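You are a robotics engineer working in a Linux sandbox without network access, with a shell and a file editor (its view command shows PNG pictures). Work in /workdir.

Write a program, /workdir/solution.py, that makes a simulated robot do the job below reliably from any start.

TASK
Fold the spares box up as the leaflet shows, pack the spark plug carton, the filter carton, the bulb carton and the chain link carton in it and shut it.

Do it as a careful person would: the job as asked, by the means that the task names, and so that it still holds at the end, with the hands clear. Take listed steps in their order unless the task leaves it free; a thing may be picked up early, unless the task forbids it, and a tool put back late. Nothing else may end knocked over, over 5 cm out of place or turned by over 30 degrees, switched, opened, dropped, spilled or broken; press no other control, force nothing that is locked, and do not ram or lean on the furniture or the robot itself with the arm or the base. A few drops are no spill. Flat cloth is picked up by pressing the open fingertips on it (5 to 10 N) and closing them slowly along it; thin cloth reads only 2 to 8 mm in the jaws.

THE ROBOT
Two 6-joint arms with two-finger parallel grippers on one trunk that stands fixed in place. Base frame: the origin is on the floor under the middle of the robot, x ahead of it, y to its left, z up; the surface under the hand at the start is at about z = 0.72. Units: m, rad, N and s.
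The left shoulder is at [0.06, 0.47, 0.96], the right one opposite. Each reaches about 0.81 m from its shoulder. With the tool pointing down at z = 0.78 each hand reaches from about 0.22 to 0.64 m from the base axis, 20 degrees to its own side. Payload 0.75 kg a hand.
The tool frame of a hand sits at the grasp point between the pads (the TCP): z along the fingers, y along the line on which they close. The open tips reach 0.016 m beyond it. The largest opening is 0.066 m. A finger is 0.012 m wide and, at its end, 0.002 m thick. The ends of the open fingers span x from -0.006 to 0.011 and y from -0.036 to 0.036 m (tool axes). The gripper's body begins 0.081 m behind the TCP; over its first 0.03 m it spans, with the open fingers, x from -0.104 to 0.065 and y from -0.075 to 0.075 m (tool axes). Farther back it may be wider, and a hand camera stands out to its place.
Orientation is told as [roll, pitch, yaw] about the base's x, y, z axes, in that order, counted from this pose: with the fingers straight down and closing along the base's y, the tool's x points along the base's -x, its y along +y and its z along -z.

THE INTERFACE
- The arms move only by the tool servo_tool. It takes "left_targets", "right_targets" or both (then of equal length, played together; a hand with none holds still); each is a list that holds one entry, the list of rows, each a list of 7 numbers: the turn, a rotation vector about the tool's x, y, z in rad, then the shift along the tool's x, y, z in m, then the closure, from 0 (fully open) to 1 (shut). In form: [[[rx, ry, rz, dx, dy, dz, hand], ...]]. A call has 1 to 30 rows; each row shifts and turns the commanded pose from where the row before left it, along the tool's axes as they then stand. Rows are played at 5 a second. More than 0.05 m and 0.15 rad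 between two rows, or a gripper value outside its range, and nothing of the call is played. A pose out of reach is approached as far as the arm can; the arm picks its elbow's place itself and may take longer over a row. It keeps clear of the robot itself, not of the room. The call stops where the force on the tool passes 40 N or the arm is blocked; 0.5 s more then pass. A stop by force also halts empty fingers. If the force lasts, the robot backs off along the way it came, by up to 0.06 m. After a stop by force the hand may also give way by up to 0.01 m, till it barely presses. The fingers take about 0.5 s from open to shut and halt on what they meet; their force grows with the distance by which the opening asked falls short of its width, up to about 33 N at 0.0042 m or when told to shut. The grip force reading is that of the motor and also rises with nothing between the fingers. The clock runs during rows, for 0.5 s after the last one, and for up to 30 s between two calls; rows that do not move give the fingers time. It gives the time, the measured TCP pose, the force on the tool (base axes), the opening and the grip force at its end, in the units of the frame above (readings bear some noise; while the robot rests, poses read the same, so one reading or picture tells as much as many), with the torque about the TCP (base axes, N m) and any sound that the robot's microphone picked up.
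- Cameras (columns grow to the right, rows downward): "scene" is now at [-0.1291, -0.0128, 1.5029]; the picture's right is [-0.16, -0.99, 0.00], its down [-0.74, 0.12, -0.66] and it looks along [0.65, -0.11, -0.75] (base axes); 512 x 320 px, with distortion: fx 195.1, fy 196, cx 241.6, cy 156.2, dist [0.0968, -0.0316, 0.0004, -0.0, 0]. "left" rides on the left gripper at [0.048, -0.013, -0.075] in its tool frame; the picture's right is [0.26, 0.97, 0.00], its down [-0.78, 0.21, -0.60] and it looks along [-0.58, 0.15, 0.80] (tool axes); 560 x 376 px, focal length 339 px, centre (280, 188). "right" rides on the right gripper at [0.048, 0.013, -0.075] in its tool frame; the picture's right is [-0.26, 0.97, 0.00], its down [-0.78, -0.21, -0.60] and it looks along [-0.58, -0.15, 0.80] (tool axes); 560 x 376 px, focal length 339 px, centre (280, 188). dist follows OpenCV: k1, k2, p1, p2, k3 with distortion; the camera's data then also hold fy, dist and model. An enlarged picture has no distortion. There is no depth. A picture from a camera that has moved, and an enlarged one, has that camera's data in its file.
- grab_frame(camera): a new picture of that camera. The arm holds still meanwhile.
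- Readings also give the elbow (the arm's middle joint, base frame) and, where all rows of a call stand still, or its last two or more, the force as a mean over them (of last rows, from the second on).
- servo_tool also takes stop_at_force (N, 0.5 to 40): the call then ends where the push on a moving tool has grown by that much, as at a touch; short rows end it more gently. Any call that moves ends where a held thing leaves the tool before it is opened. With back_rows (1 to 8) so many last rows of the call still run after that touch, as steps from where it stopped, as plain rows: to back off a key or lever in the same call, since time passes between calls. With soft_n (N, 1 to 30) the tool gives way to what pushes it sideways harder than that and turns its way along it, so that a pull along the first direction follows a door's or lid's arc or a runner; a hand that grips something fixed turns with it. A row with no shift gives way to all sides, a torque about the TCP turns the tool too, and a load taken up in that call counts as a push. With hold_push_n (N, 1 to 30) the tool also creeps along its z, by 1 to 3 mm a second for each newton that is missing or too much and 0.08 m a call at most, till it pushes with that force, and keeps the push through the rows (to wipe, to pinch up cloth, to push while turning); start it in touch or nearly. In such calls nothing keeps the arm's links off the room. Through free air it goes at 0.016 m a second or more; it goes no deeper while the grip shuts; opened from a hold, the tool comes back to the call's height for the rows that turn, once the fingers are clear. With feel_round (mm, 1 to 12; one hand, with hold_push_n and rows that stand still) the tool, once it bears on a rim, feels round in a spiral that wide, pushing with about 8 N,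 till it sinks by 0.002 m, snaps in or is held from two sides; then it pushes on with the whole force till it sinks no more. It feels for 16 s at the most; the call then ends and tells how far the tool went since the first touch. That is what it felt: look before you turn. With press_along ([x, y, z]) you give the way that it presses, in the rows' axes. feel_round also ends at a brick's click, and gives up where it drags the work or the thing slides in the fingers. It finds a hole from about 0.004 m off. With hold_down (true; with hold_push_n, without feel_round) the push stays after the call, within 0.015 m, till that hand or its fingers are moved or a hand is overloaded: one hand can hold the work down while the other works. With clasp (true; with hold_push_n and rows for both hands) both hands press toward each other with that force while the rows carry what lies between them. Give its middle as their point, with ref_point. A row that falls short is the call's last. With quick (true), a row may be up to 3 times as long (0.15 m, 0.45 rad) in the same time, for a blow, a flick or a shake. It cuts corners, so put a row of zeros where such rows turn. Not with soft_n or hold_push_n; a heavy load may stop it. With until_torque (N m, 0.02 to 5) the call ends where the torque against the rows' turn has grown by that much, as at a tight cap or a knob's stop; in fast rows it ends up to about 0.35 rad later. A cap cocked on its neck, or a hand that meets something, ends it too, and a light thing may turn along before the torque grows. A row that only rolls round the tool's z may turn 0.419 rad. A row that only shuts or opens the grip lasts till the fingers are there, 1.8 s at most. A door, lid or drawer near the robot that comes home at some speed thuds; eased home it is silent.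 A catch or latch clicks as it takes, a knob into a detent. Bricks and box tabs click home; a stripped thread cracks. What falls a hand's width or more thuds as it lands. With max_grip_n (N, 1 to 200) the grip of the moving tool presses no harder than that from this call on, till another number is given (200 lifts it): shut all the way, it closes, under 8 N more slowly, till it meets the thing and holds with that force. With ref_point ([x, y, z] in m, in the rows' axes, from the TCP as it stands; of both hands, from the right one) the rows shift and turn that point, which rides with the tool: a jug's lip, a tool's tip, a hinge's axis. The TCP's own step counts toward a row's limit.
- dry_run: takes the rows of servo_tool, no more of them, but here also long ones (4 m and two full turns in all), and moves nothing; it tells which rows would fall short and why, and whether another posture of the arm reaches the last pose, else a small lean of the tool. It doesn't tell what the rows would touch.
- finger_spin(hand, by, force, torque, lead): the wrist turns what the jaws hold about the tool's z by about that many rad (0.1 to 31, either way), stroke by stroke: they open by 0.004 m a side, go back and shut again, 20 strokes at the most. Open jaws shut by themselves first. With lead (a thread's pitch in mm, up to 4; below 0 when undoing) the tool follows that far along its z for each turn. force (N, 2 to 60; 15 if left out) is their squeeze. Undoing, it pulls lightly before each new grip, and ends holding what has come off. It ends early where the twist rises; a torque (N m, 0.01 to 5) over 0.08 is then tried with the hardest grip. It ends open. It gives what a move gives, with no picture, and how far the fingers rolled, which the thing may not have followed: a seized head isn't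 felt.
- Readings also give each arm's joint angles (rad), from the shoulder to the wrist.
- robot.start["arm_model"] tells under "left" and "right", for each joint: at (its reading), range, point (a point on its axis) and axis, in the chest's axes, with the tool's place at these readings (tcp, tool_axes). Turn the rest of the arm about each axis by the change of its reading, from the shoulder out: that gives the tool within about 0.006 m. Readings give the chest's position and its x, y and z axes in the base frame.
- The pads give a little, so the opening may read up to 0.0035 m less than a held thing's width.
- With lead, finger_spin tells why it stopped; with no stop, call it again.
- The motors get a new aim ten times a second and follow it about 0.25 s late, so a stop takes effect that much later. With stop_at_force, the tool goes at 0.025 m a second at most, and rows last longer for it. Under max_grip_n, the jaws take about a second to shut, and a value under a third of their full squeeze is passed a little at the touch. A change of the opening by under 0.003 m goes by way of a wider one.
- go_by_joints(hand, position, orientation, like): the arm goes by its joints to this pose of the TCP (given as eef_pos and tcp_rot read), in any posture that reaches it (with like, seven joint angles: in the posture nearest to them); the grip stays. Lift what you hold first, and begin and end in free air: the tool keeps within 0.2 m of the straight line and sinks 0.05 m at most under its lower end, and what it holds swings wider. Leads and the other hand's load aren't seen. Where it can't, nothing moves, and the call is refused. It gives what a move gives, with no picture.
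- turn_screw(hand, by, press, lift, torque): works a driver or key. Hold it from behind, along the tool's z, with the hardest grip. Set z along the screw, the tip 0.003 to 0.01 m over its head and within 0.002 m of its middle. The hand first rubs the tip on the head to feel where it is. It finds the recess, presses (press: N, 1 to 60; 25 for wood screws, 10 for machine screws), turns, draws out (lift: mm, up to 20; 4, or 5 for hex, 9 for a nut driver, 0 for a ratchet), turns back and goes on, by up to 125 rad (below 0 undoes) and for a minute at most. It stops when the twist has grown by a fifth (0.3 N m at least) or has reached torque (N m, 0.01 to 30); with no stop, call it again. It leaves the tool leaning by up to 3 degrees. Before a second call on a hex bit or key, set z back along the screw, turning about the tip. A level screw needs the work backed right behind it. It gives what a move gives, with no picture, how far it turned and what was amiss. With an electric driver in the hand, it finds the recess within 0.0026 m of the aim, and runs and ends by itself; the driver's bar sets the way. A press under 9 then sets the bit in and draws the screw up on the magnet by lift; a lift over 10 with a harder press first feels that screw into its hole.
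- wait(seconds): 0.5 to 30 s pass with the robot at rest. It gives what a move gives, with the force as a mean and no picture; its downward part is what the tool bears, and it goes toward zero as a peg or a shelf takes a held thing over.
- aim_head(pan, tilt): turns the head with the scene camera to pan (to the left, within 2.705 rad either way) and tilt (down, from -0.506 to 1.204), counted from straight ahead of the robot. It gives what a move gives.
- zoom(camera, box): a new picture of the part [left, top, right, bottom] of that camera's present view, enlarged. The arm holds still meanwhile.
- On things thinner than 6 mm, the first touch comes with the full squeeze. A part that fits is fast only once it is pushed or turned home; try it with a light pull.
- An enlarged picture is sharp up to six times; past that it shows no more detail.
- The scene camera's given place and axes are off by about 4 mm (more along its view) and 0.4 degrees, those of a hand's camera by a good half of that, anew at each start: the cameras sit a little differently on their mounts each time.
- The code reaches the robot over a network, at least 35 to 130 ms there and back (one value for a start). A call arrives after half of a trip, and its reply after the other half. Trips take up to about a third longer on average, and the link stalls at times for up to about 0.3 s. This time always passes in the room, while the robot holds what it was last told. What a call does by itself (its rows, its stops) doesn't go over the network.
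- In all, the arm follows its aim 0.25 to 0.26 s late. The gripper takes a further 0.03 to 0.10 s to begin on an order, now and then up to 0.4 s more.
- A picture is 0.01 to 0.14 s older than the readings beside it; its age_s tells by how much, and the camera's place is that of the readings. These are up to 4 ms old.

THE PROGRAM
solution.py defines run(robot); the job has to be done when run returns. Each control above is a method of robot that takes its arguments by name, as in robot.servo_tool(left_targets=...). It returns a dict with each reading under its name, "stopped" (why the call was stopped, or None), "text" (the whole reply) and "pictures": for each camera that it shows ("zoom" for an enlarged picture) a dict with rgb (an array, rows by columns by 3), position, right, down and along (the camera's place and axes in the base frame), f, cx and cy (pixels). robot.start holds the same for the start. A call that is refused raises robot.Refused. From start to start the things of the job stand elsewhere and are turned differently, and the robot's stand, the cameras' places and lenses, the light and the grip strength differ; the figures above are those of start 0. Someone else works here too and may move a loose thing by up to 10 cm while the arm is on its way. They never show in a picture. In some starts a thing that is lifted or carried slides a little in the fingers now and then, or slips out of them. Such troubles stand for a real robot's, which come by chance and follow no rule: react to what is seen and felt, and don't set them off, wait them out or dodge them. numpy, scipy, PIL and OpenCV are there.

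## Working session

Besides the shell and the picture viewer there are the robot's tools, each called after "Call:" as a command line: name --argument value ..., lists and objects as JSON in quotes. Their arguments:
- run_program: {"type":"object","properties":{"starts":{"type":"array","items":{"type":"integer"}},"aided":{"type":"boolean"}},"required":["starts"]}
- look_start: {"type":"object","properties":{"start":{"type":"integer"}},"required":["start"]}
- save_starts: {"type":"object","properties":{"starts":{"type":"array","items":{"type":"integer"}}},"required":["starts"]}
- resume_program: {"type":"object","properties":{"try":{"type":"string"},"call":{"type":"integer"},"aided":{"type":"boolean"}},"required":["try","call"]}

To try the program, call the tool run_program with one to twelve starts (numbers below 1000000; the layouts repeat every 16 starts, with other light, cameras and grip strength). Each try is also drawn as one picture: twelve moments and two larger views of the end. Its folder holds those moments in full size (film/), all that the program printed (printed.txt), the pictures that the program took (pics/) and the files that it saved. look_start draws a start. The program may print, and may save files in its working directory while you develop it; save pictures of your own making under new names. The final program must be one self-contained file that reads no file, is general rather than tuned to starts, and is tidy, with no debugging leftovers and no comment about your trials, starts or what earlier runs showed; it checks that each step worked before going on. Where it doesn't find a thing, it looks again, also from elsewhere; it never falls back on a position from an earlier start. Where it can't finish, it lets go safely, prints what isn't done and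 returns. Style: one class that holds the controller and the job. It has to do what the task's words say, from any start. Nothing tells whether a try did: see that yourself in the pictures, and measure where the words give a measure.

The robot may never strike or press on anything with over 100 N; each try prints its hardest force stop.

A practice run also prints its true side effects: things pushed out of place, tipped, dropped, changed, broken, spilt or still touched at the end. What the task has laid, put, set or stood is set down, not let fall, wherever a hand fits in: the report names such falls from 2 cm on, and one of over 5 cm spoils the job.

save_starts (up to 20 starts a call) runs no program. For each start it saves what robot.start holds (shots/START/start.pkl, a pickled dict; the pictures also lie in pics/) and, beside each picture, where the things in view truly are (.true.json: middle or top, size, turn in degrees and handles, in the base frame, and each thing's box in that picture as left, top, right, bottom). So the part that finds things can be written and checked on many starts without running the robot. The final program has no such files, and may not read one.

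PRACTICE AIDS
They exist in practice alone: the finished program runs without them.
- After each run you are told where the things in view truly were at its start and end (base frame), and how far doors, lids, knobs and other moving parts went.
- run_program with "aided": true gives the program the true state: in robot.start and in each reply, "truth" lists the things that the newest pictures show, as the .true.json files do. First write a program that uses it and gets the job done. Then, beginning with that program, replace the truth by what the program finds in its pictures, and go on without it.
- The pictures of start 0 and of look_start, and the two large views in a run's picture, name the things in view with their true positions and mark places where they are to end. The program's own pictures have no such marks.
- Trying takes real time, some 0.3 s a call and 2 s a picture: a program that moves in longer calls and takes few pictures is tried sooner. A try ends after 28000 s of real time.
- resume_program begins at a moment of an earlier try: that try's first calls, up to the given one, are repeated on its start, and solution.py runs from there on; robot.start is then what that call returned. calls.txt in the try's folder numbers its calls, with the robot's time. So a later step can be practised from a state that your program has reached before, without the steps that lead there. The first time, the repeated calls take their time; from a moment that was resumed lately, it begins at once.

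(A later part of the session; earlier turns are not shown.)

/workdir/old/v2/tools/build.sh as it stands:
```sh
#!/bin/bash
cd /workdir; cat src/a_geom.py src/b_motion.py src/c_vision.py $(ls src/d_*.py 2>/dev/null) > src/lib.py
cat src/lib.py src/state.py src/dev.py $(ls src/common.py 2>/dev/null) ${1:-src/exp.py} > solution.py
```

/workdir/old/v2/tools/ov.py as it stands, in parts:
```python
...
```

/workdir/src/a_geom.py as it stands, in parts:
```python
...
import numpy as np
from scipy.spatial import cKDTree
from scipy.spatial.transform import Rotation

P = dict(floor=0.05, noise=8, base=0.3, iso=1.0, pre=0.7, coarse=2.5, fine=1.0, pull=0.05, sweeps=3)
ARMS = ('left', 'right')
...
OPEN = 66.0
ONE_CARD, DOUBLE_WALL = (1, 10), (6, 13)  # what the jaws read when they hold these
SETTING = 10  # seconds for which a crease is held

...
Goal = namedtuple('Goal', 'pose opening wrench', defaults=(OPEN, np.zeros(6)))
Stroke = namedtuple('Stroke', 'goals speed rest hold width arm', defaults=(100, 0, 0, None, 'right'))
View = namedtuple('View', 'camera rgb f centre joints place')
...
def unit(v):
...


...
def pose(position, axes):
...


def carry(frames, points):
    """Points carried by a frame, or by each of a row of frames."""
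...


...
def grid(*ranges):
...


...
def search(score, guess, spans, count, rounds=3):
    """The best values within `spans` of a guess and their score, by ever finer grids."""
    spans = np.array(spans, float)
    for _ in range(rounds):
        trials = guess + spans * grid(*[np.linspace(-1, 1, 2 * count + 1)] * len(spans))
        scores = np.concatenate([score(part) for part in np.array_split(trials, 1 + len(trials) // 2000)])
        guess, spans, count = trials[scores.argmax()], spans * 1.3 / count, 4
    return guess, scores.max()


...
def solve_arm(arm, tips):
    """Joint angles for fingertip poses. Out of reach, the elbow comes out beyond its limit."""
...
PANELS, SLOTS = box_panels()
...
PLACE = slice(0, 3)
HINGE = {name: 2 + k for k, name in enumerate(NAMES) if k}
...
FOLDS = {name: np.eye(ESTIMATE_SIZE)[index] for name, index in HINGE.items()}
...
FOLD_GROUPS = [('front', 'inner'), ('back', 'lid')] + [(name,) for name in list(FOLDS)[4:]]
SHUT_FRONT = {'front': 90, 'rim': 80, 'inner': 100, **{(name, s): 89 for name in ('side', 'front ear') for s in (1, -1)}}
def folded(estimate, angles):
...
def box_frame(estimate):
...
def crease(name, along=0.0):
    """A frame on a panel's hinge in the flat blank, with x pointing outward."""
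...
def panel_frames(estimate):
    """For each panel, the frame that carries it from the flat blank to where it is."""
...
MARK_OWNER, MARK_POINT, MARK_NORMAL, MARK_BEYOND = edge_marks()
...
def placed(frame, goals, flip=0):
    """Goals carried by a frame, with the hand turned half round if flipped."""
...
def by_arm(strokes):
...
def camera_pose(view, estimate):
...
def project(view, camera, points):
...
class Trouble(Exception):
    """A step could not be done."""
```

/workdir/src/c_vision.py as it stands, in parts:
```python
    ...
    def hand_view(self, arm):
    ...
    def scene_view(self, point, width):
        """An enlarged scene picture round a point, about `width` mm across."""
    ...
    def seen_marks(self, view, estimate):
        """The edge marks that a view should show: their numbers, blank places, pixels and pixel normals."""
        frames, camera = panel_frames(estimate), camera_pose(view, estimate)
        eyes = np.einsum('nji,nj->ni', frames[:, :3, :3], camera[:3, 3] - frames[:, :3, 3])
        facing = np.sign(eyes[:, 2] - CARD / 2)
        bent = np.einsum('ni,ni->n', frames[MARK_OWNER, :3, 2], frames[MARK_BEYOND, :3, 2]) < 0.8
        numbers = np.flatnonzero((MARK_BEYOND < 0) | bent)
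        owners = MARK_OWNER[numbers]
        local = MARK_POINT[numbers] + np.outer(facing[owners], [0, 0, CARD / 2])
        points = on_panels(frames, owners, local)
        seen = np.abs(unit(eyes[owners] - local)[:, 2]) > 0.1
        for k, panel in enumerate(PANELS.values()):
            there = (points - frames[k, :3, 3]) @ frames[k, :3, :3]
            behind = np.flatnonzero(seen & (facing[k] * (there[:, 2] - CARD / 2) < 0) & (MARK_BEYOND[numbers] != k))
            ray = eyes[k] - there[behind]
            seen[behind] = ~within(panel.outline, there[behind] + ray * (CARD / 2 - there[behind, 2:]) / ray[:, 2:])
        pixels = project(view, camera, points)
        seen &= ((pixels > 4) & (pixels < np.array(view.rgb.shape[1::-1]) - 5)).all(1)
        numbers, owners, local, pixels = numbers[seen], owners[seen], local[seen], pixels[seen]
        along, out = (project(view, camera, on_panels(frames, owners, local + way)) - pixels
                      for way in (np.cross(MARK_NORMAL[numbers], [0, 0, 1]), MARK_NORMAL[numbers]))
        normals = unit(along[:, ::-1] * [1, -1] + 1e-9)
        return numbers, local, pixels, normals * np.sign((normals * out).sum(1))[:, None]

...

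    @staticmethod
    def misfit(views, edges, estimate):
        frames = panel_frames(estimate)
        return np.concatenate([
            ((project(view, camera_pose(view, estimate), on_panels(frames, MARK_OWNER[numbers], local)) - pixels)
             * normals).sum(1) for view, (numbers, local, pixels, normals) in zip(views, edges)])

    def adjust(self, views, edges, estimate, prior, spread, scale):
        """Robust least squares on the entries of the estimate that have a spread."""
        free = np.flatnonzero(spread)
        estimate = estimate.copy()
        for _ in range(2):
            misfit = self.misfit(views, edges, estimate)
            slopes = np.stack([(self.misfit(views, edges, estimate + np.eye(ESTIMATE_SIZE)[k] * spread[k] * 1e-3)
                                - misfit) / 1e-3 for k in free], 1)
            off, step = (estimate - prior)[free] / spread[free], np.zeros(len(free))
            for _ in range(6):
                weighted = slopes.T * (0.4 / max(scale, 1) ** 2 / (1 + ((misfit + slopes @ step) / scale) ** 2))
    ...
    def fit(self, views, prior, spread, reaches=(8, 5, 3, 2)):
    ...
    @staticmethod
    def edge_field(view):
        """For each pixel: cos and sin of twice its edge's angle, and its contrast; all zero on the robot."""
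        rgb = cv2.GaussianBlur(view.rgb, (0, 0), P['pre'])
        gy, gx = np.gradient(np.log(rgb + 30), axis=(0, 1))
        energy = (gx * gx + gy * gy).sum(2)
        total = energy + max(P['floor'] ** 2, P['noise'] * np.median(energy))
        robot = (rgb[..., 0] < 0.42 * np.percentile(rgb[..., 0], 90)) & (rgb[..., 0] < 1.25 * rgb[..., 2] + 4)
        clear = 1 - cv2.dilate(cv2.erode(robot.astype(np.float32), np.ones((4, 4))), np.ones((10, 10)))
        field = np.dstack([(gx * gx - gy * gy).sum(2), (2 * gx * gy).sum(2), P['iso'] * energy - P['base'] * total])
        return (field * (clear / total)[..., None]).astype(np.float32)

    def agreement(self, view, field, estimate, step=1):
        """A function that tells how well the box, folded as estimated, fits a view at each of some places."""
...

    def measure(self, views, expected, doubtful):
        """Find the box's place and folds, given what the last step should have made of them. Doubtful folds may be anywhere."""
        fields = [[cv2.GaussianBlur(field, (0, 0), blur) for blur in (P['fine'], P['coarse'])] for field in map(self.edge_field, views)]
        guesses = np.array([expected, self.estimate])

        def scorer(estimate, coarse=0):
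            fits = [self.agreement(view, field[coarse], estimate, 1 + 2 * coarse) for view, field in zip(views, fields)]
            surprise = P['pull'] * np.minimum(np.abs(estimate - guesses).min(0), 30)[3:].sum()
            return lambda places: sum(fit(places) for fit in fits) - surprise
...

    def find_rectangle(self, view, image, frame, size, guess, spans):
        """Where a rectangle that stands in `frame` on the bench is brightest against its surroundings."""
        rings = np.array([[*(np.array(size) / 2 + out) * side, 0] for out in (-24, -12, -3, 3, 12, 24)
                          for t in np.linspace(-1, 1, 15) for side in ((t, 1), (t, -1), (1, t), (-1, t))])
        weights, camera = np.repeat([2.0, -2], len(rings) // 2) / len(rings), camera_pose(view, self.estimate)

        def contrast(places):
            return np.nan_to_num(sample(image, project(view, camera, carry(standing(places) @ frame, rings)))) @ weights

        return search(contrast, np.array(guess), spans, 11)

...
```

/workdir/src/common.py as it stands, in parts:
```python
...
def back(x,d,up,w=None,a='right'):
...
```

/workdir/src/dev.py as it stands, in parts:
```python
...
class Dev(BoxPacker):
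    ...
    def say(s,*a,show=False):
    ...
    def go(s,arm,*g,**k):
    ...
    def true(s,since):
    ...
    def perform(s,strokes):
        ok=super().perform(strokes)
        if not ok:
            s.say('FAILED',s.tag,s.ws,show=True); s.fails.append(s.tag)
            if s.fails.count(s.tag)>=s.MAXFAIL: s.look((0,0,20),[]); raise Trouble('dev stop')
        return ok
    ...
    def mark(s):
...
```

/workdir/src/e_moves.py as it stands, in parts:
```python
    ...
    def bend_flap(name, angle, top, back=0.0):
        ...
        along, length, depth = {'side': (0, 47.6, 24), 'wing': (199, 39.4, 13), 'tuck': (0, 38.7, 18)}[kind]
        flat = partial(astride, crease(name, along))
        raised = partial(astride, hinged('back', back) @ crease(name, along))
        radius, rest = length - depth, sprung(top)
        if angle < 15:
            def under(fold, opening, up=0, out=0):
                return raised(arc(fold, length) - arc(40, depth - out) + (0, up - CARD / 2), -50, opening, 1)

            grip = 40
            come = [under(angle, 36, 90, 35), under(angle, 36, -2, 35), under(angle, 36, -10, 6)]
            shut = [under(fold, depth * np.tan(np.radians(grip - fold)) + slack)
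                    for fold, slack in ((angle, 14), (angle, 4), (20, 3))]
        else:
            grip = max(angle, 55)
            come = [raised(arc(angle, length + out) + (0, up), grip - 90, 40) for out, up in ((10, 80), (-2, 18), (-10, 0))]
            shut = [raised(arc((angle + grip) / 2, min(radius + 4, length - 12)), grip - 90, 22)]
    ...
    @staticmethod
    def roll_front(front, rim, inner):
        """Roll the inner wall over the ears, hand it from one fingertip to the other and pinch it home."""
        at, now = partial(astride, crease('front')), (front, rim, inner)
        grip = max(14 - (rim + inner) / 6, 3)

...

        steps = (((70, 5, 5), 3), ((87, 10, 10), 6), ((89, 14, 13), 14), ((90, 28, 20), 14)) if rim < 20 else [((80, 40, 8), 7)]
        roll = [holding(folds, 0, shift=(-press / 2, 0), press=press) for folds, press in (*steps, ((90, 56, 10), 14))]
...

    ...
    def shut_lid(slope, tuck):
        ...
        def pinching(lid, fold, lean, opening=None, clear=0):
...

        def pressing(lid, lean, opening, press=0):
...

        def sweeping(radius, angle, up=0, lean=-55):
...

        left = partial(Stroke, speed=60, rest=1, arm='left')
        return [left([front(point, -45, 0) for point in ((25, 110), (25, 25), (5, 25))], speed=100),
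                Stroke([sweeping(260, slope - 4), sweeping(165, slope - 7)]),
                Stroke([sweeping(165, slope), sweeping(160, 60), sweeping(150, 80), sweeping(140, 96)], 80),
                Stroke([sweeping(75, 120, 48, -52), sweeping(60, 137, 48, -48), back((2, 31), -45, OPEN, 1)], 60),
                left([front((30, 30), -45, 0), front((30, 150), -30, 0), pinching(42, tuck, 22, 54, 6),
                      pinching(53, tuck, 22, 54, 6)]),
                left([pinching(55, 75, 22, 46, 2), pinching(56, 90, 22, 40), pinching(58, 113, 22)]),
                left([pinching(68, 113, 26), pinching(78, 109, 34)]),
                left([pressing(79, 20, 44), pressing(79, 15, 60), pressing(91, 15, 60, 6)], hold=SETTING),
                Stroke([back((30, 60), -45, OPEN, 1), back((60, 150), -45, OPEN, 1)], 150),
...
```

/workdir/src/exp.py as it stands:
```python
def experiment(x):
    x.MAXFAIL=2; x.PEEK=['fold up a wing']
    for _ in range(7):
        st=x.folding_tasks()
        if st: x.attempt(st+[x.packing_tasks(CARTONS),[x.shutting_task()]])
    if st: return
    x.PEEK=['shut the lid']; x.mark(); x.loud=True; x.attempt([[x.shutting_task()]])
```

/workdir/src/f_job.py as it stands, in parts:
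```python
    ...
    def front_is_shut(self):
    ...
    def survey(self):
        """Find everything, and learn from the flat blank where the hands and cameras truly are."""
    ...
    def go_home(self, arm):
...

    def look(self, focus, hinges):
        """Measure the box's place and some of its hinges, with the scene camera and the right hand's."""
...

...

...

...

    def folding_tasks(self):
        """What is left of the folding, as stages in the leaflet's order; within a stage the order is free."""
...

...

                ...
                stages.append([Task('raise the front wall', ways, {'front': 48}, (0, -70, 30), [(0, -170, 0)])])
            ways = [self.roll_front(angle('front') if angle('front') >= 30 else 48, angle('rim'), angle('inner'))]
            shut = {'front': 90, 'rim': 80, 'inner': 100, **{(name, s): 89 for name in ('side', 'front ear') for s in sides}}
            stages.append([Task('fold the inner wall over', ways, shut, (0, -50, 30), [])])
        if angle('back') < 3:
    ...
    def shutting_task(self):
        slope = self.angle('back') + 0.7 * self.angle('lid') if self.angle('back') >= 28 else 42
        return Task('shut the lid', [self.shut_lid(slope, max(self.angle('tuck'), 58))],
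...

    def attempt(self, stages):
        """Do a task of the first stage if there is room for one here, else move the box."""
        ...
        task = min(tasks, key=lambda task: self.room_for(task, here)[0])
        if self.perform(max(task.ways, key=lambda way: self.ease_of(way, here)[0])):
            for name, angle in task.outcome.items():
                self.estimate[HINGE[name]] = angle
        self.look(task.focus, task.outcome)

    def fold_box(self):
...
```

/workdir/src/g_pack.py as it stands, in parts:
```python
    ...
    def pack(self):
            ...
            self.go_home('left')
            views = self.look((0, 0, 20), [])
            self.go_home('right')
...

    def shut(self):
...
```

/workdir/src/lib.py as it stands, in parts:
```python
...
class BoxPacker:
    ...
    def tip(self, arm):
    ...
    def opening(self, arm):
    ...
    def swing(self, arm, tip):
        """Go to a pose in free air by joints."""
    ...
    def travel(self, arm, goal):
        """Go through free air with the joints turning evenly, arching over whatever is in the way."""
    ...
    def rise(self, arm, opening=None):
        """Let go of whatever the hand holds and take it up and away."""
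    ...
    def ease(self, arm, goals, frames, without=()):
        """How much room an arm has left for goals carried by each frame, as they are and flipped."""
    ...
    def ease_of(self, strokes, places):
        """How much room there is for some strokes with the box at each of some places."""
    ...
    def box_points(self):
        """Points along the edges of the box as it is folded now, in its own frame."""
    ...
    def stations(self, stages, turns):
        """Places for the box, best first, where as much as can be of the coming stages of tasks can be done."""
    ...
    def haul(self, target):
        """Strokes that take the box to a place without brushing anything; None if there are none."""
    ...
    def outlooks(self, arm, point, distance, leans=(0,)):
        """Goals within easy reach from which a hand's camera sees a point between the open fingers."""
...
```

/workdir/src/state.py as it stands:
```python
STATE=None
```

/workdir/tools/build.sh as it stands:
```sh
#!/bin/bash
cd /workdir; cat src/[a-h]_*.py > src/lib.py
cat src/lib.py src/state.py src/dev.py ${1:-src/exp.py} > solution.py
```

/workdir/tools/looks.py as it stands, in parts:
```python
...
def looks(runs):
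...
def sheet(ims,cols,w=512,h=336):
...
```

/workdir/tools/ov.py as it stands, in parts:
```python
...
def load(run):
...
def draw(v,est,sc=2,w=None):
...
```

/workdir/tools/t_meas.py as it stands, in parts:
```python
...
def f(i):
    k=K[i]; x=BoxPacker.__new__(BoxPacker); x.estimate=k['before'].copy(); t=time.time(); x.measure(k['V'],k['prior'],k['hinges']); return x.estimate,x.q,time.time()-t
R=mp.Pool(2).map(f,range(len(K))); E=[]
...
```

```bash
cd /workdir && python - <<'E'
def sub(p,*pairs):
    s=open(p).read()
    for a,b in pairs:
        assert s.count(a)==1,(p,a,s.count(a)); s=s.replace(a,b)
    open(p,'w').write(s)
open('tools/ed.py','w').write('''def sub(p,*pairs):
    s=open(p).read()
    for a,b in pairs:
        assert s.count(a)==1,(p,a,s.count(a)); s=s.replace(a,b)
    open(p,'w').write(s)
def between(p,a,b,new):
    s=open(p).read(); i=s.index(a); j=s.index(b,i) if b else len(s); open(p,'w').write(s[:i]+new+s[j:])
''')
import sys; sys.path.insert(0,'tools'); from ed import *
between('src/c_vision.py',"    def measure(","    def find_rectangle(",'''    def scorer(self, sights, estimate, coarse=False):
        """A function that tells how well the box fits some views, each with its edge fields, at each of some places."""
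        fits = [self.agreement(view, fields[coarse], estimate, 4 if coarse else 1) for view, fields in sights]
        return lambda places: sum(fit(places) for fit in fits)

    def located(self, sights, estimate, far=False):
        """The estimate with the box at the place that fits best."""
        if far:
            place, _ = search(self.scorer(sights, estimate, True), estimate[PLACE], [110, 110, 27], [22, 22, 9], 1)
            estimate = np.r_[place, estimate[3:]]
        return np.r_[search(self.scorer(sights, estimate), estimate[PLACE], [5, 5, 3], 4, 2)[0], estimate[3:]]

    def measure(self, views, other, doubtful):
        """Find the box's place and folds, starting from the estimate or another. Doubtful folds may have any angle."""
        sights, guesses = [(view, self.edge_fields(view)) for view in views], np.unique([self.estimate, other], axis=0)
        fixed = SHUT_FRONT if self.front_is_shut() and 'front' not in doubtful else {}
        groups = [group for group in FOLD_GROUPS if group[0] not in fixed
                  and (group[0] in doubtful or guesses[:, HINGE[group[0]]].any())]

        def score(estimate):
            surprise = np.minimum(np.abs(estimate - guesses).min(0), 30)[3:].sum()
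            return self.scorer(sights, estimate)(estimate[None, PLACE])[0] - P['pull'] * surprise

        def refolded(estimate, group, steps):
            ways = np.array([FOLDS[name] for name in group])
            trials = estimate + grid(*[steps] * len(group)) @ ways
            angles = trials[:, ways.any(0)]
            return max([estimate, *trials[((angles > -3) & (angles < 115)).all(1)]], key=score)

        best = max((self.located(sights, guess, True) for guess in guesses), key=score)
        for group in groups:
            if group[0] in doubtful:
                best = self.located(sights, refolded(best, group, np.arange(-240, 240, 2 + 2 * len(group))))
        for steps in (np.arange(-15, 16, 3), np.arange(-3, 4)):
            for group in groups:
                best = refolded(best, group, steps)
            best = self.located(sights, best)
        self.estimate = best
        if self.front_is_shut():
            self.estimate = folded(best, SHUT_FRONT)
        return score(best)

    def box_view(self, focus=None):
        """A scene picture of the box, shifted toward a point in its frame."""
        points = self.box_points()
        middle = (points.min(0) + points.max(0)) / 2
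        return self.scene_view(carry(box_frame(self.estimate), middle if focus is None else (middle + focus) / 2), 520)

    def box_stays(self):
        """Whether the scene camera still shows the box where it was."""
        view = self.box_view()
        sights = [(view, self.edge_fields(view))]
        places = np.array([self.estimate[PLACE], self.located(sights, self.estimate, True)[PLACE]])
        here, there = self.scorer(sights, self.estimate)(places)
        return np.linalg.norm(places[1] - places[0]) < 6 or there < max(1.5 * here, 100)

''')
sub('src/c_vision.py',('def edge_field(view):\n        """For each pixel: cos and sin of twice its edge\'s angle, and its contrast; all zero on the robot."""','def edge_fields(view):\n        """For each pixel, finely and coarsely: cos and sin of twice its edge\'s angle, and its contrast; zero on the robot."""'),
 ("        return (field * (clear / total)[..., None]).astype(np.float32)","        return [cv2.GaussianBlur((field * (clear / total)[..., None]).astype(np.float32), (0, 0), blur) for blur in (P['fine'], P['coarse'])]"))
sub('src/a_geom.py',("        trials = guess + spans * grid(*[np.linspace(-1, 1, 2 * count + 1)] * len(spans))","        trials = guess + spans * grid(*[np.linspace(-1, 1, 2 * n + 1) for n in np.broadcast_to(count, len(spans))])"),
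 ("'goals speed rest hold width arm', defaults=(100, 0, 0, None, 'right'))","'goals speed rest hold width arm retreat', defaults=(100, 0, 0, None, 'right', None))"),("coarse=2.5","coarse=3.0"),("pull=0.05","pull=0.1"))
between('src/f_job.py',"    def look(","    def folding_tasks(",'''    def look(self, focus=(0, 0, 20), other=None, doubtful=()):
        """Measure the box with the scene camera and the right hand's; from elsewhere too if it is not seen well."""
        used = []

        def merit(goal):
            turned = np.abs(solve_arm('right', goal.pose) - self.aim['right']).max()
            unlike = min([np.linalg.norm((goal.pose - earlier)[:3, 3]) for earlier in used], default=0)
            return min(unit(goal.pose[:2, 3] - point[:2]) @ beyond, 0.4) - 0.15 * turned + unlike / 100

        for _ in range(4):
            point = carry(box_frame(self.estimate), focus)
            beyond = unit(point[:2] - 1000 * np.array(self.scene['position'][:2]))
            goal = max(self.outlooks('right', point, 280, (0, 12)) or self.outlooks('right', point, 250, (25, 40)), key=merit)
            self.travel('right', goal)
            if self.jolted['right']:
                self.swing('right', goal.pose)
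            used.append(goal.pose)
            views, guess = [self.box_view(focus), self.hand_view('right')], self.estimate
            if self.measure(views, guess if other is None else other, doubtful) < GOOD_FIT:
                self.estimate, doubtful = np.r_[self.estimate[PLACE], guess[3:]], list(FOLDS)
            elif np.linalg.norm(carry(box_frame(self.estimate), focus) - point) < 60:
                return views
        raise Trouble('the box is not to be seen well')

    def perform(self, strokes):
        """Do strokes on the box. Returns whether all went as planned; if not, the hands have let go."""
        frame, flips = box_frame(self.estimate), {}
        for arm, goals in by_arm(strokes).items():
            flips[arm] = self.ease(arm, goals, frame[None], self.inside())[0].argmax()
            self.travel(arm, placed(frame, goals, flips[arm])[0])
        if not self.box_stays():
            return False
        for stroke in strokes:
            arm = stroke.arm
            good = self.go(arm, *placed(frame, stroke.goals, flips[arm]), speed=stroke.speed, rest=stroke.rest)
            if stroke.retreat and (not good or (self.tip(arm) - self.goal[arm].pose)[2, 3] > 8):
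                self.go(arm, *placed(frame, stroke.retreat, flips[arm]), speed=80)
                good = False
            if not good or stroke.width and not stroke.width[0] < self.opening(arm) < stroke.width[1]:
                for arm in flips:
                    self.rise(arm)
                return False
            time.sleep(stroke.hold)
        return True

    def work(self, strokes, expected, focus=(0, 0, 20), doubtful=()):
        """Do strokes that should leave the box as expected, and see what they did."""
        before = self.estimate
        done = self.perform(strokes)
        inside = self.inside()
        self.estimate, other = (expected, before) if done else (before, expected)
        if 'left' in by_arm(strokes):
            self.go_home('left')
        self.look(focus, other, doubtful)
        shift = box_frame(self.estimate) @ np.linalg.inv(box_frame(before))
        for name in inside:
            self.cartons[name] = self.cartons[name]._replace(frame=shift @ self.cartons[name].frame)

    def make_room(self, stages):
        """Move the box to where the next of the coming tasks can be done."""
        flat = max(self.angle(('side', side)) for side in (1, -1)) <= 55
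        for target in self.stations(stages, np.zeros(1) if flat else np.arange(-180, 180, 9.0))[:400]:
            strokes = self.haul(target)
            if strokes:
                return self.work(strokes, np.r_[target, self.estimate[3:]])
        raise Trouble(f'there is no room to {stages[0][0].name}')

''')
sub('src/f_job.py',('''        if self.perform(max(task.ways, key=lambda way: self.ease_of(way, here)[0])):
            for name, angle in task.outcome.items():
                self.estimate[HINGE[name]] = angle
        self.look(task.focus, task.outcome)
''','''        strokes = max(task.ways, key=lambda way: self.ease_of(way, here)[0])
        self.work(strokes, folded(self.estimate, task.outcome), task.focus, task.outcome)
'''),('''            shut = {'front': 90, 'rim': 80, 'inner': 100, **{(name, s): 89 for name in ('side', 'front ear') for s in sides}}
''',''),("ways, shut, (0, -50","ways, SHUT_FRONT, (0, -50"),("169","165"),("118","112"),
("angle('rim'), angle('inner'))]","angle('rim') + angle('inner'))]"),
("self.angle('back') + 0.7 * self.angle('lid') if","min(self.angle('back') + 0.7 * self.angle('lid'), 55) if"))
sub('src/e_moves.py',("def roll_front(front, rim, inner):","def roll_front(front, curl):"),("""        at, now = partial(astride, crease('front')), (front, rim, inner)
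        grip = max(14 - (rim + inner) / 6, 3)""","""        at, now = partial(astride, crease('front')), (front, curl / 2, curl / 2)
        grip = np.clip(16 - curl / 5, 3, 14)"""),("if rim < 20 else","if curl < 25 else"),
("            grip = 40\n","            grip, angle = 40, 0\n"),
("pressing(91, 15, 60, 6)","pressing(89.5, 15, 60, 4)"),
("""                Stroke([sweeping(260, slope - 4), sweeping(165, slope - 7)]),
                Stroke([sweeping(165, slope), sweeping(160, 60), sweeping(150, 80), sweeping(140, 96)], 80),
                Stroke([sweeping(75, 120, 48, -52), sweeping(60, 137, 48, -48), back((2, 31), -45, OPEN, 1)], 60),
""","""                Stroke(come), Stroke(sweep, 80),
                Stroke(over + [back((2, 31), -45, OPEN, 1)], 60, retreat=(come + sweep + over)[::-1]),
"""),("        left = partial(Stroke","""        come = [sweeping(260, slope - 4), sweeping(165, slope - 7)]
        sweep = [sweeping(165, slope), sweeping(160, 60), sweeping(150, 80), sweeping(140, 96)]
        over = [sweeping(75, 120, 48, -52), sweeping(60, 137, 48, -48)]
        left = partial(Stroke"""))
sub('src/a_geom.py',("SETTING = 10","GOOD_FIT = 400  # about so many marks on the box's edges must match for a look to count\nSETTING = 10"))
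sub('src/g_pack.py',("self.look((0, 0, 20), [])","self.look()"))
between('src/dev.py',"    def measure(","    def attempt(",'''    def measure(s,views,other,hinges):
        if s.mock: s.say(s.tag,s.estimate[:3]); return 999
        prior=s.estimate.copy(); t=s.true(s.robot.n-len(views)+1); q=super().measure(views,other,hinges)
        s.looks.append(dict(tag=s.tag,n=s.robot.n,views=list(range(len(s.views)-len(views),len(s.views))),prior=prior,other=other,true=t,hinges=list(hinges),got=s.estimate.copy()))
        d=np.nan_to_num(s.estimate[:17]-t); d[5]+=d[4]; d[4]=0; e=np.where(np.isnan(t),s.estimate[:17],t); gross=abs(d[:3]).max()>7 or abs(d[3:]).max()>20 and e[7]<80
        s.say(s.tag,s.ws,e[:3].round(),'moved',(e-prior[:17])[:3].round(),s.angles(np.where(abs(e-getattr(s,'last',e*0)[:17])>2.5,e,0)),'| q%.0f'%q,d[:3].round(),s.angles(np.where(abs(d)>5,d,0)),show=gross); s.ws=[]; s.last=e
        if s.TRUE and gross: s.estimate[:17]=e
        s.mark(); return q
    def box_stays(s):
        ok=super().box_stays()
        if not ok: s.say('BOX MOVED',s.true(s.robot.n)[:3]-s.estimate[:3],show=True)
        return ok
''')
sub('src/dev.py',("s.look((0,0,20),[])","s.look()"))
sub('tools/t_meas.py',("x.estimate=k['before'].copy(); t=time.time(); x.measure(k['V'],k['prior'],k['hinges']); return x.estimate,x.q,","x.estimate=k['prior'].copy(); t=time.time(); q=x.measure(k['V'],k.get('other',k['before']),k['hinges']); return x.estimate,q,"))
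open('src/exp.py','w').write('''def experiment(x):
    if not STATE: x.survey()
    x.fold_box(); x.say('folded, clicks',x.clicks,show=True); x.pack(); x.PEEK=['shut the lid']; x.loud=True; x.shut(); x.say('DONE',x.angles(x.last) if not x.mock else '',show=True)
''')
E
tools/build.sh; time python tools/t_meas.py all; grep -n "err" runs/057*/log.txt | tail -22 | cut -c1-130;  grep -n "err" runs/058*/log.txt | cut -c1-130
```

```text
051 143 move [0.7 0.8 0.5] q747 be- 86>97
051 166 fold the inner [ 1.   1.8 -0. ] q878 fro 51>65 inn 5>181
051 124 fold in an ear [0.2 1.2 0. ] q751 fe+ 88>78
051 165 fold the inner [1.1 0.2 0.5] q730 inn 3>26
051 176 fold the inner [1.2 0.4 0.2] q780 be- 83>76
051 198 fold the inner [ 1.6 -2.6  0.5] q692 fro 31>42 inn 2>-9
051 209 fold the inner [ 0.8 -0.3  0.5] q659 fro 21>7 inn 2>76 fe- 84>92
051 220 raise the fron [0.3 0.7 0.8] q685 fe- 84>92
053 173 fold the inner [2.  0.8 0.3] q727 be+ 84>93
056 237 raise the back [0.4 0.2 0. ] q776 w- 80>88
057 377 shut the lid [-1.2  0.4  0.3] q447 lid 28>101 tuc 69>77 be+ 88>68 w+ 85>70
058 274 shut the lid [ 0.8 -1.1  0. ] q617 tuc 86>37 w+ 93>78
cpu 4.5 bad 20 of 67 med [0.7 0.8 0.2 0.5 0.  1.  0.4 0.4 0.  0.2 0.6 1.1 1.  0.9 0.6 1.  1.9] 
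p90 [1.7 1.7 0.8 2.3 0.  4.1 1.3 2.2 1.5 2.6 1.3 4.  3.4 2.4 1.3 3.4 3. ] ['fro', 'rim', 'inn', 'bac', 'lid', 'tuc', 's+', 'fe+', 'be+', 'w+', 's-', 'fe-', 'be-', 'w-']
9:266 t762     spark plug err [-0.5 -1.3 -0.2] 1 [85. 24. 22.] in box [48.6  9.   2.8]
10:268 t767     filter err [1.9 1.4 0. ] 1 [60. 32. 22.] in box [-185.3 -242.4    0. ]
17:288 t803     filter err [ 1.4 -1.2 -0.2] 3 [60. 32. 22.] in box [-43.4  -0.3   2.8]
18:290 t809     bulb err [-1.7  1.7  0. ] 1 [45. 28. 20.] in box [-271.7 -310.9    0. ]
23:306 t844     bulb err [-4.1  0.4  0. ] 1 [45. 28. 20.] in box [-208.  -251.9    0. ]
24:308 t850     bulb err [-1.4  1.5  0. ] 0 [45. 28. 20.] in box [-210.6 -253.     0. ]
31:328 t886     bulb err [ 1.7 -0.8 -0.2] 1 [45. 28. 20.] in box [-0.2 36.8  2.8]
32:330 t894     chain link err [-1.9  1.6  0. ] 1 [40. 30. 18.] in box [-352.6 -391.8    0. ]
39:351 t937     chain link err [ 3.2 -1.2 -0.2] 3 [40. 30. 18.] in box [  0.3 -14.8   2.8]
40:352 t941     l err [ 0.7  0.7 -2.3] rot [-0.   0.4 -0.3] F [ 4.5 -4.6  2. ] w 0.0 g 15
41:353 t945     r err [-0.2  4.4 -1.3] rot [-0.   0.3  0.5] F [-1.4  0.8  2.3] w 65.9 g 0
42:354 t947     l err [-0.7  0.3 -0.6] rot [ 0.1 -0.4  0.1] F [ 3.5 -5.4  2.8] w 0.0 g 15
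44:356 t949     r err [-0.4  3.6 -0.5] rot [0.2 0.1 0.3] F [ 2.8 -0.1  2.9] w 65.9 g 0
46:358 t952     r err [-0.4  4.7  0. ] rot [ 0.2  0.1 -0. ] F [4.5 3.1 3.4] w 65.9 g 0
48:360 t954     r err [-7.6  0.5 14. ] rot [-2.2  0.5 -0. ] F [ 7.2 12.6 19.3] w 65.9 g 1
50:363 t965     l err [ 2.3  1.7 -4.5] rot [-0.1 -0.2 -0.3] F [-3.4  4.8 -1.8] w 53.6 g 0
52:365 t967     l err [-2.5  5.2 15.8] rot [ 1.8 -0.   0.6] F [  8.3 -14.6  12.4] w 46.1 g 21
54:367 t969     l err [-3.1 27.6 44.5] rot [5.  2.6 0.1] F [ 0.3  5.1 21.3] w 39.2 g 12
56:369 t972     l err [-2.3 33.3 53.5] rot [ 6.5  2.9 -0.6] F [ 4.5 -1.3 29.3] w 63.7 g 8
58:371 t983     r err [-0.5  1.9 -0.1] rot [-0.3  0.2 -0.1] F [ 1.  -0.7 -4.7] w 65.9 g 0
60:373 t985     l err [-0.6  1.4  9.7] rot [0.8 0.3 0.3] F [ 4.1 -8.   0. ] w 60.1 g 0
62:375 t990     r err [1.  4.4 0.7] rot [-0.3  0.3 -0.2] F [ 7.1  5.2 -2.3] w 65.9 g 0
14:248 t721     l err [ 1.7 -1.6  0.1] rot [-0.1  0.  -0.3] F [ 2.9 -4.2  2.4] w 0.0 g 16
15:250 t730     r err [0.1 1.5 1.7] rot [ 0.2 -0.2 -0.1] F [-1.1  0.1  2.3] w 65.9 g 0
16:251 t732     l err [-0.2 -1.  -1.4] rot [-0.1 -0.1  0. ] F [ 4.4 -5.6  2.5] w 0.0 g 16
18:253 t734     r err [2.6 2.7 1.6] rot [ 0.2 -0.2  0.2] F [3.6 0.5 3.6] w 65.9 g 0
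20:255 t737     r err [0.1 3.8 1.2] rot [ 0.1  0.1 -0.3] F [4.5 3.3 2.4] w 65.9 g 0
22:257 t739     r err [-2.1  0.2  5.2] rot [-0.7 -0.2 -0.4] F [5.  3.8 4.4] w 65.9 g 0
24:260 t750     l err [ 1.   1.  -3.4] rot [-0.3 -0.1 -0.2] F [-5.4 10.2 -1.7] w 54.4 g 0
26:262 t752     l err [-3.1 -0.2  1.8] rot [0.2 0.3 0.1] F [ 5.2 -8.   1.3] w 31.3 g 3
28:264 t754     l err [-1.  -2.6 -1.7] rot [-0.3  0.2  0.4] F [-2.   0.8  1.3] w 36.4 g 1
30:266 t756     l err [ 0.4 -0.8 -1.1] rot [-0.2  0.1  0.1] F [-0.2  1.9  4.3] w 59.8 g 1
32:268 t768     r err [0.4 1.9 2.1] rot [-0.1 -0.2 -0.2] F [ 0.6 -0.5 -3.5] w 65.9 g 0
34:270 t770     l err [-0.4 -0.9 -2.5] rot [-0.3  0.   0.4] F [-0.4 -0.3 -4.1] w 59.8 g 0
36:272 t775     r err [-0.   2.9  2.5] rot [ 0.  -0.  -0.2] F [ 9.6  6.9 -3.3] w 65.9 g 0
real	2m33.632s
user	5m0.791s
sys	0m1.032s
```

```bash
cd /workdir && cat > tools/mv.py <<'E'
"""mv.py RUN:N ... : overlay of the last t_meas result"""
import sys; sys.path.insert(0,'tools')
from looks import *
M={(r,n):e for r,n,e in pickle.load(open('tmp/meas.pkl','rb'))}; ims=[]
for a in sys.argv[1:]:
    r,n=a.split(':'); k=[k for k in looks([r]) if k['n']==int(n)][0]; e=M[r,int(n)][0] if (r,int(n)) in M else k['got']; ims+=[draw(v,e,1) for v in k['V']]
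sheet(ims,4,448,294)
E
python tools/mv.py 051_start15:166 051_start4:165 051_start4:209 057:377
```

```text
(no output)
```

View /workdir/tmp/m.png

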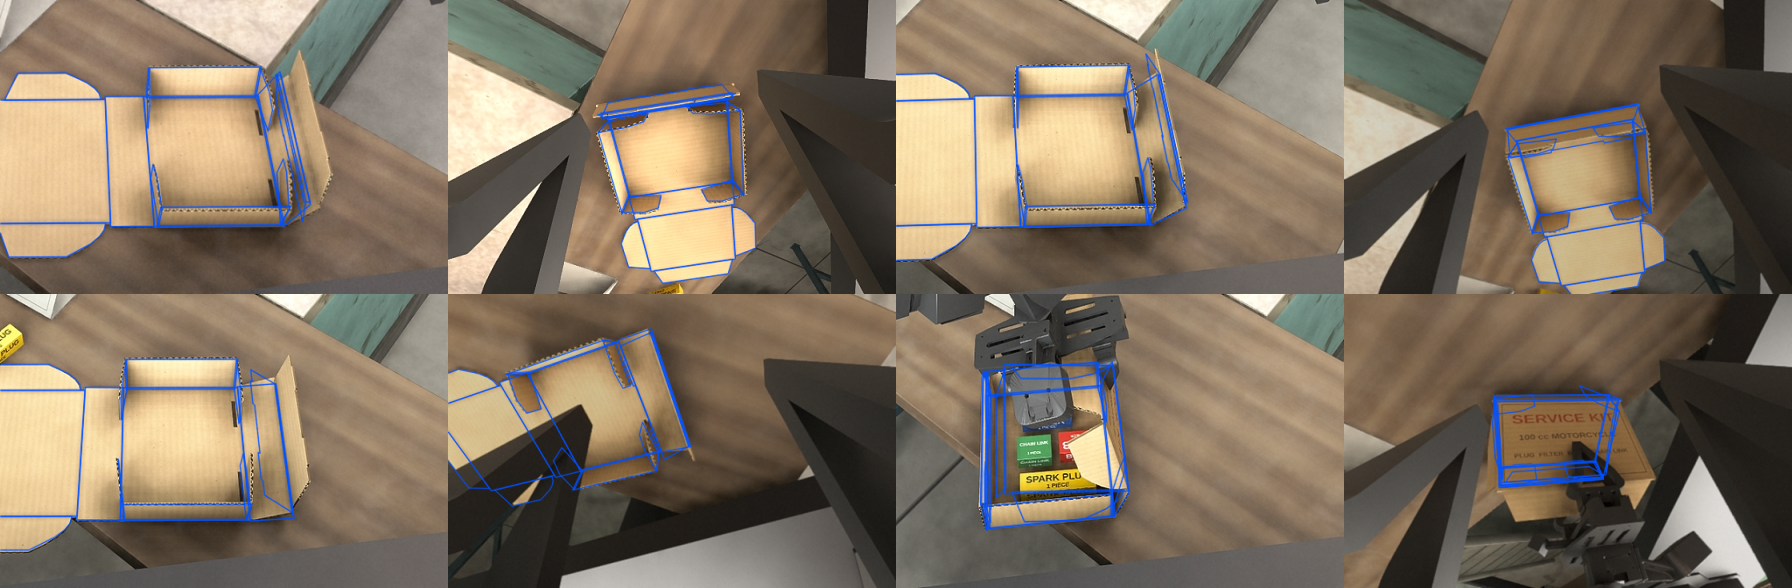

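```bash
cd /workdir && python - <<'E'
import sys; sys.path.insert(0,'tools'); from ed import *
sub('src/c_vision.py',('''    def measure(self''','''    @staticmethod
    def silhouette(view, estimate):
        mask, camera = np.zeros(view.rgb.shape[:2], np.uint8), camera_pose(view, estimate)
        for frame, panel in zip(panel_frames(estimate), PANELS.values()):
            cv2.fillPoly(mask, [np.int32(8 * project(view, camera, carry(frame, panel.outline)))], 1, shift=3)
        return mask

    def card_likeness(self, view, estimate):
        """For each pixel, from -1 to 1, how much more common its colour is on the box than round it."""
        red, green, blue = np.moveaxis(np.log(cv2.GaussianBlur(view.rgb, (0, 0), 1.5) + 4), 2, 0)
        bins = np.ravel_multi_index(np.int32([(red - 2.5) * 7, (red - green) * 40, (green - blue) * 25]), (24, 24, 24), 'clip')
        on_box = self.silhouette(view, estimate) > 0
        on, off = (gaussian_filter(np.bincount(bins[part], minlength=24 ** 3).reshape(24, 24, 24) / (part.sum() + 1), 0.6).ravel()
                   for part in (on_box, ~on_box))
        return np.float32((on - off) / (on + off + 1e-4))[bins]

    def measure(self'''),
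('''        def score(estimate):
            surprise = np.minimum(np.abs(estimate - guesses).min(0), 30)[3:].sum()
            return self.scorer(sights, estimate)(estimate[None, PLACE])[0] - P['pull'] * surprise

        def refolded(estimate, group, steps):
            ways = np.array([FOLDS[name] for name in group])
            trials = estimate + grid(*[steps] * len(group)) @ ways
            angles = trials[:, ways.any(0)]
            return max([estimate, *trials[((angles > -3) & (angles < 115)).all(1)]], key=score)

        best = max((self.located(sights, guess, True) for guess in guesses), key=score)
        for group in groups:
            if group[0] in doubtful:
                best = self.located(sights, refolded(best, group, np.arange(-240, 240, 2 + 2 * len(group))))
        for steps in (np.arange(-15, 16, 3), np.arange(-3, 4)):
            for group in groups:
                best = refolded(best, group, steps)
''','''        def fit(estimate, coarse=False):
            return self.scorer(sights, estimate, coarse)(estimate[None, PLACE])[0]

        def score(estimate, coarse=False):
            covered = sum(card.ravel() @ self.silhouette(view, estimate).ravel() for view, card in zip(views, cards))
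            return fit(estimate, coarse) + P['area'] * covered - P['pull'] * np.minimum(np.abs(estimate - guesses).min(0), 30)[3:].sum()

        def refolded(estimate, group, steps, coarse=False):
            ways = np.array([FOLDS[name] for name in group])
            trials = estimate + grid(*[steps] * len(group)) @ ways
            angles = trials[:, ways.any(0)]
            return sorted([estimate, *trials[((angles > -3) & (angles < 115)).all(1)]], key=lambda trial: -score(trial, coarse))

        best = max((self.located(sights, guess, True) for guess in guesses), key=fit)
        cards = [self.card_likeness(view, best) for view in views]
        for group in groups:
            if group[0] in doubtful:
                starts = [best] + refolded(best, group, np.arange(-240, 240, 4 * len(group)), True)[:5]
                best = self.located(sights, max((refolded(start, group, np.arange(-4, 5, 2))[0] for start in starts), key=score))
        for steps in (np.arange(-12, 13, 3), np.arange(-2, 3)):
            for group in groups:
                best = refolded(best, group, steps)[0]
'''),("        return score(best)","        return fit(best)"))
sub('src/a_geom.py',("sweeps=3","area=0.015"),("from scipy.spatial import","from scipy.ndimage import gaussian_filter\nfrom scipy.spatial import"))
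sub('src/f_job.py',("[2, 3] > 8)","[2, 3] > 10)"))
sub('src/e_moves.py',("""                left([front((30, 30), -45, 0), front((30, 150), -30, 0), pinching(42, tuck, 22, 54, 6),
                      pinching(53, tuck, 22, 54, 6)]),
                left([pinching(55, 75, 22, 46, 2), pinching(56, 90, 22, 40), pinching(58, 113, 22)]),
                left([pinching(68, 113, 26), pinching(78, 109, 34)]),
""","""                left([front((30, 30), -45, 0), front((30, 150), -30, 0)] + near),
                left([pinching(55, 75, 22, 46, 2), pinching(56, 90, 22, 40), pinching(58, 113, 22)], retreat=near[::-1]),
                left([pinching(68, 113, 26), pinching(78, 109, 34)], retreat=near[::-1]),
"""),("        left = partial(Stroke","        near = [pinching(lid, tuck, 22, 54, 6) for lid in (42, 53)]\n        left = partial(Stroke"))
E
tools/build.sh; time python tools/t_meas.py all;  python tools/t_meas.py all area=0.04
```

```text
051 143 move [1.1 0.8 0.5] q747 be- 86>97
051 124 fold in an ear [0.2 1.2 0. ] q753 fe+ 88>78
051 165 fold the inner [1.5 0.2 0.5] q736 inn 3>26
051 176 fold the inner [1.2 0.4 0.2] q798 be- 83>75
051 185 move [1.  0.8 0. ] q757 inn 2>-4
051 198 fold the inner [ 1.6 -1.3  0.5] q689 fro 31>38 inn 2>-6
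051 209 fold the inner [0.8 0.5 0.5] q655 inn 2>-7 fe- 84>92
053 173 fold the inner [1.6 0.8 0.3] q738 be+ 84>93
057 377 shut the lid [-1.3  0.  -0. ] q446 lid 28>100 tuc 69>77 w+ 85>71
058 274 shut the lid [ 0.8 -1.1  0. ] q634 tuc 86>66 w+ 93>79
cpu 4.8 bad 15 of 67 med [0.8 0.8 0.2 0.5 0.  1.  0.3 0.6 0.  0.2 0.6 1.  1.  0.6 0.6 1.  1.9] 
p90 [1.5 1.6 0.8 2.  0.  4.  1.3 2.1 1.  2.  1.8 3.9 3.4 2.  1.2 3.  4. ] ['fro', 'rim', 'inn', 'bac', 'lid', 'tuc', 's+', 'fe+', 'be+', 'w+', 's-', 'fe-', 'be-', 'w-']
051 124 fold in an ear [-0.2  1.6  0. ] q750 fe+ 88>77
051 165 fold the inner [1.9 0.2 0.7] q737 inn 3>26
051 176 fold the inner [1.2 0.8 0.2] q798 be- 83>75
051 185 move [1.4 0.8 0. ] q742 inn 2>-4
051 198 fold the inner [ 2.  -1.3  0.5] q678 inn 2>9
051 209 fold the inner [0.8 0.5 0.5] q655 inn 2>-7 fe- 84>92
053 173 fold the inner [1.6 0.8 0.3] q728 be+ 84>93
057 377 shut the lid [-0.8  0.4 -0. ] q432 lid 28>92 tuc 69>82
058 274 shut the lid [ 0.8 -1.1  0. ] q633 tuc 86>65 w+ 93>79
cpu 4.9 bad 12 of 67 med [0.8 0.8 0.2 0.5 0.  1.  0.3 0.6 0.  0.2 0.6 1.  1.  0.5 0.6 1.  1.9] 
p90 [1.7 1.6 0.8 2.3 0.  4.  1.7 2.5 1.4 1.6 1.6 4.  3.4 2.1 1.9 2.9 4. ] ['fro', 'rim', 'inn', 'bac', 'lid', 'tuc', 's+', 'fe+', 'be+', 'w+', 's-', 'fe-', 'be-', 'w-']
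real	2m47.283s
user	5m21.641s
sys	0m0.995s
```

```bash
cd /workdir && python - <<'E'
import sys; sys.path.insert(0,'tools'); from ed import *
sub('src/c_vision.py',("        seen = np.abs(unit(eyes[owners] - local)[:, 2]) > 0.1\n","        rays = unit(eyes[owners] - local)\n        seen = (np.abs(rays[:, 2]) > 0.1) | ((rays * MARK_NORMAL[numbers]).sum(1) > 0)\n"))
sub('src/a_geom.py',("area=0.015","area=0.025"))
E
tools/build.sh; python tools/t_meas.py all
```

```text
051 165 fold the inner [1.5 0.2 0.5] q747 inn 3>26
051 185 move [1.4 0.5 0.2] q798 inn 2>-4
051 198 fold the inner [ 1.6 -1.3  0.5] q688 inn 2>9
051 209 fold the inner [ 0.8 -0.3  0.5] q707 inn 2>9 fe- 84>92
057 377 shut the lid [-2.1 -0.4 -0. ] q439 lid 28>106
058 274 shut the lid [ 0.8 -1.1  0. ] q680 tuc 86>65 w+ 93>79
cpu 6.6 bad 8 of 67 med [0.7 0.8 0.2 0.5 0.  1.  0.2 0.6 0.  0.2 0.6 1.  0.7 0.6 0.6 1.  1.9] 
p90 [1.6 1.7 0.8 2.3 0.  4.  1.1 2.  1.  1.9 1.4 3.  3.9 2.  1.  2.8 4. ] ['fro', 'rim', 'inn', 'bac', 'lid', 'tuc', 's+', 'fe+', 'be+', 'w+', 's-', 'fe-', 'be-', 'w-']
```

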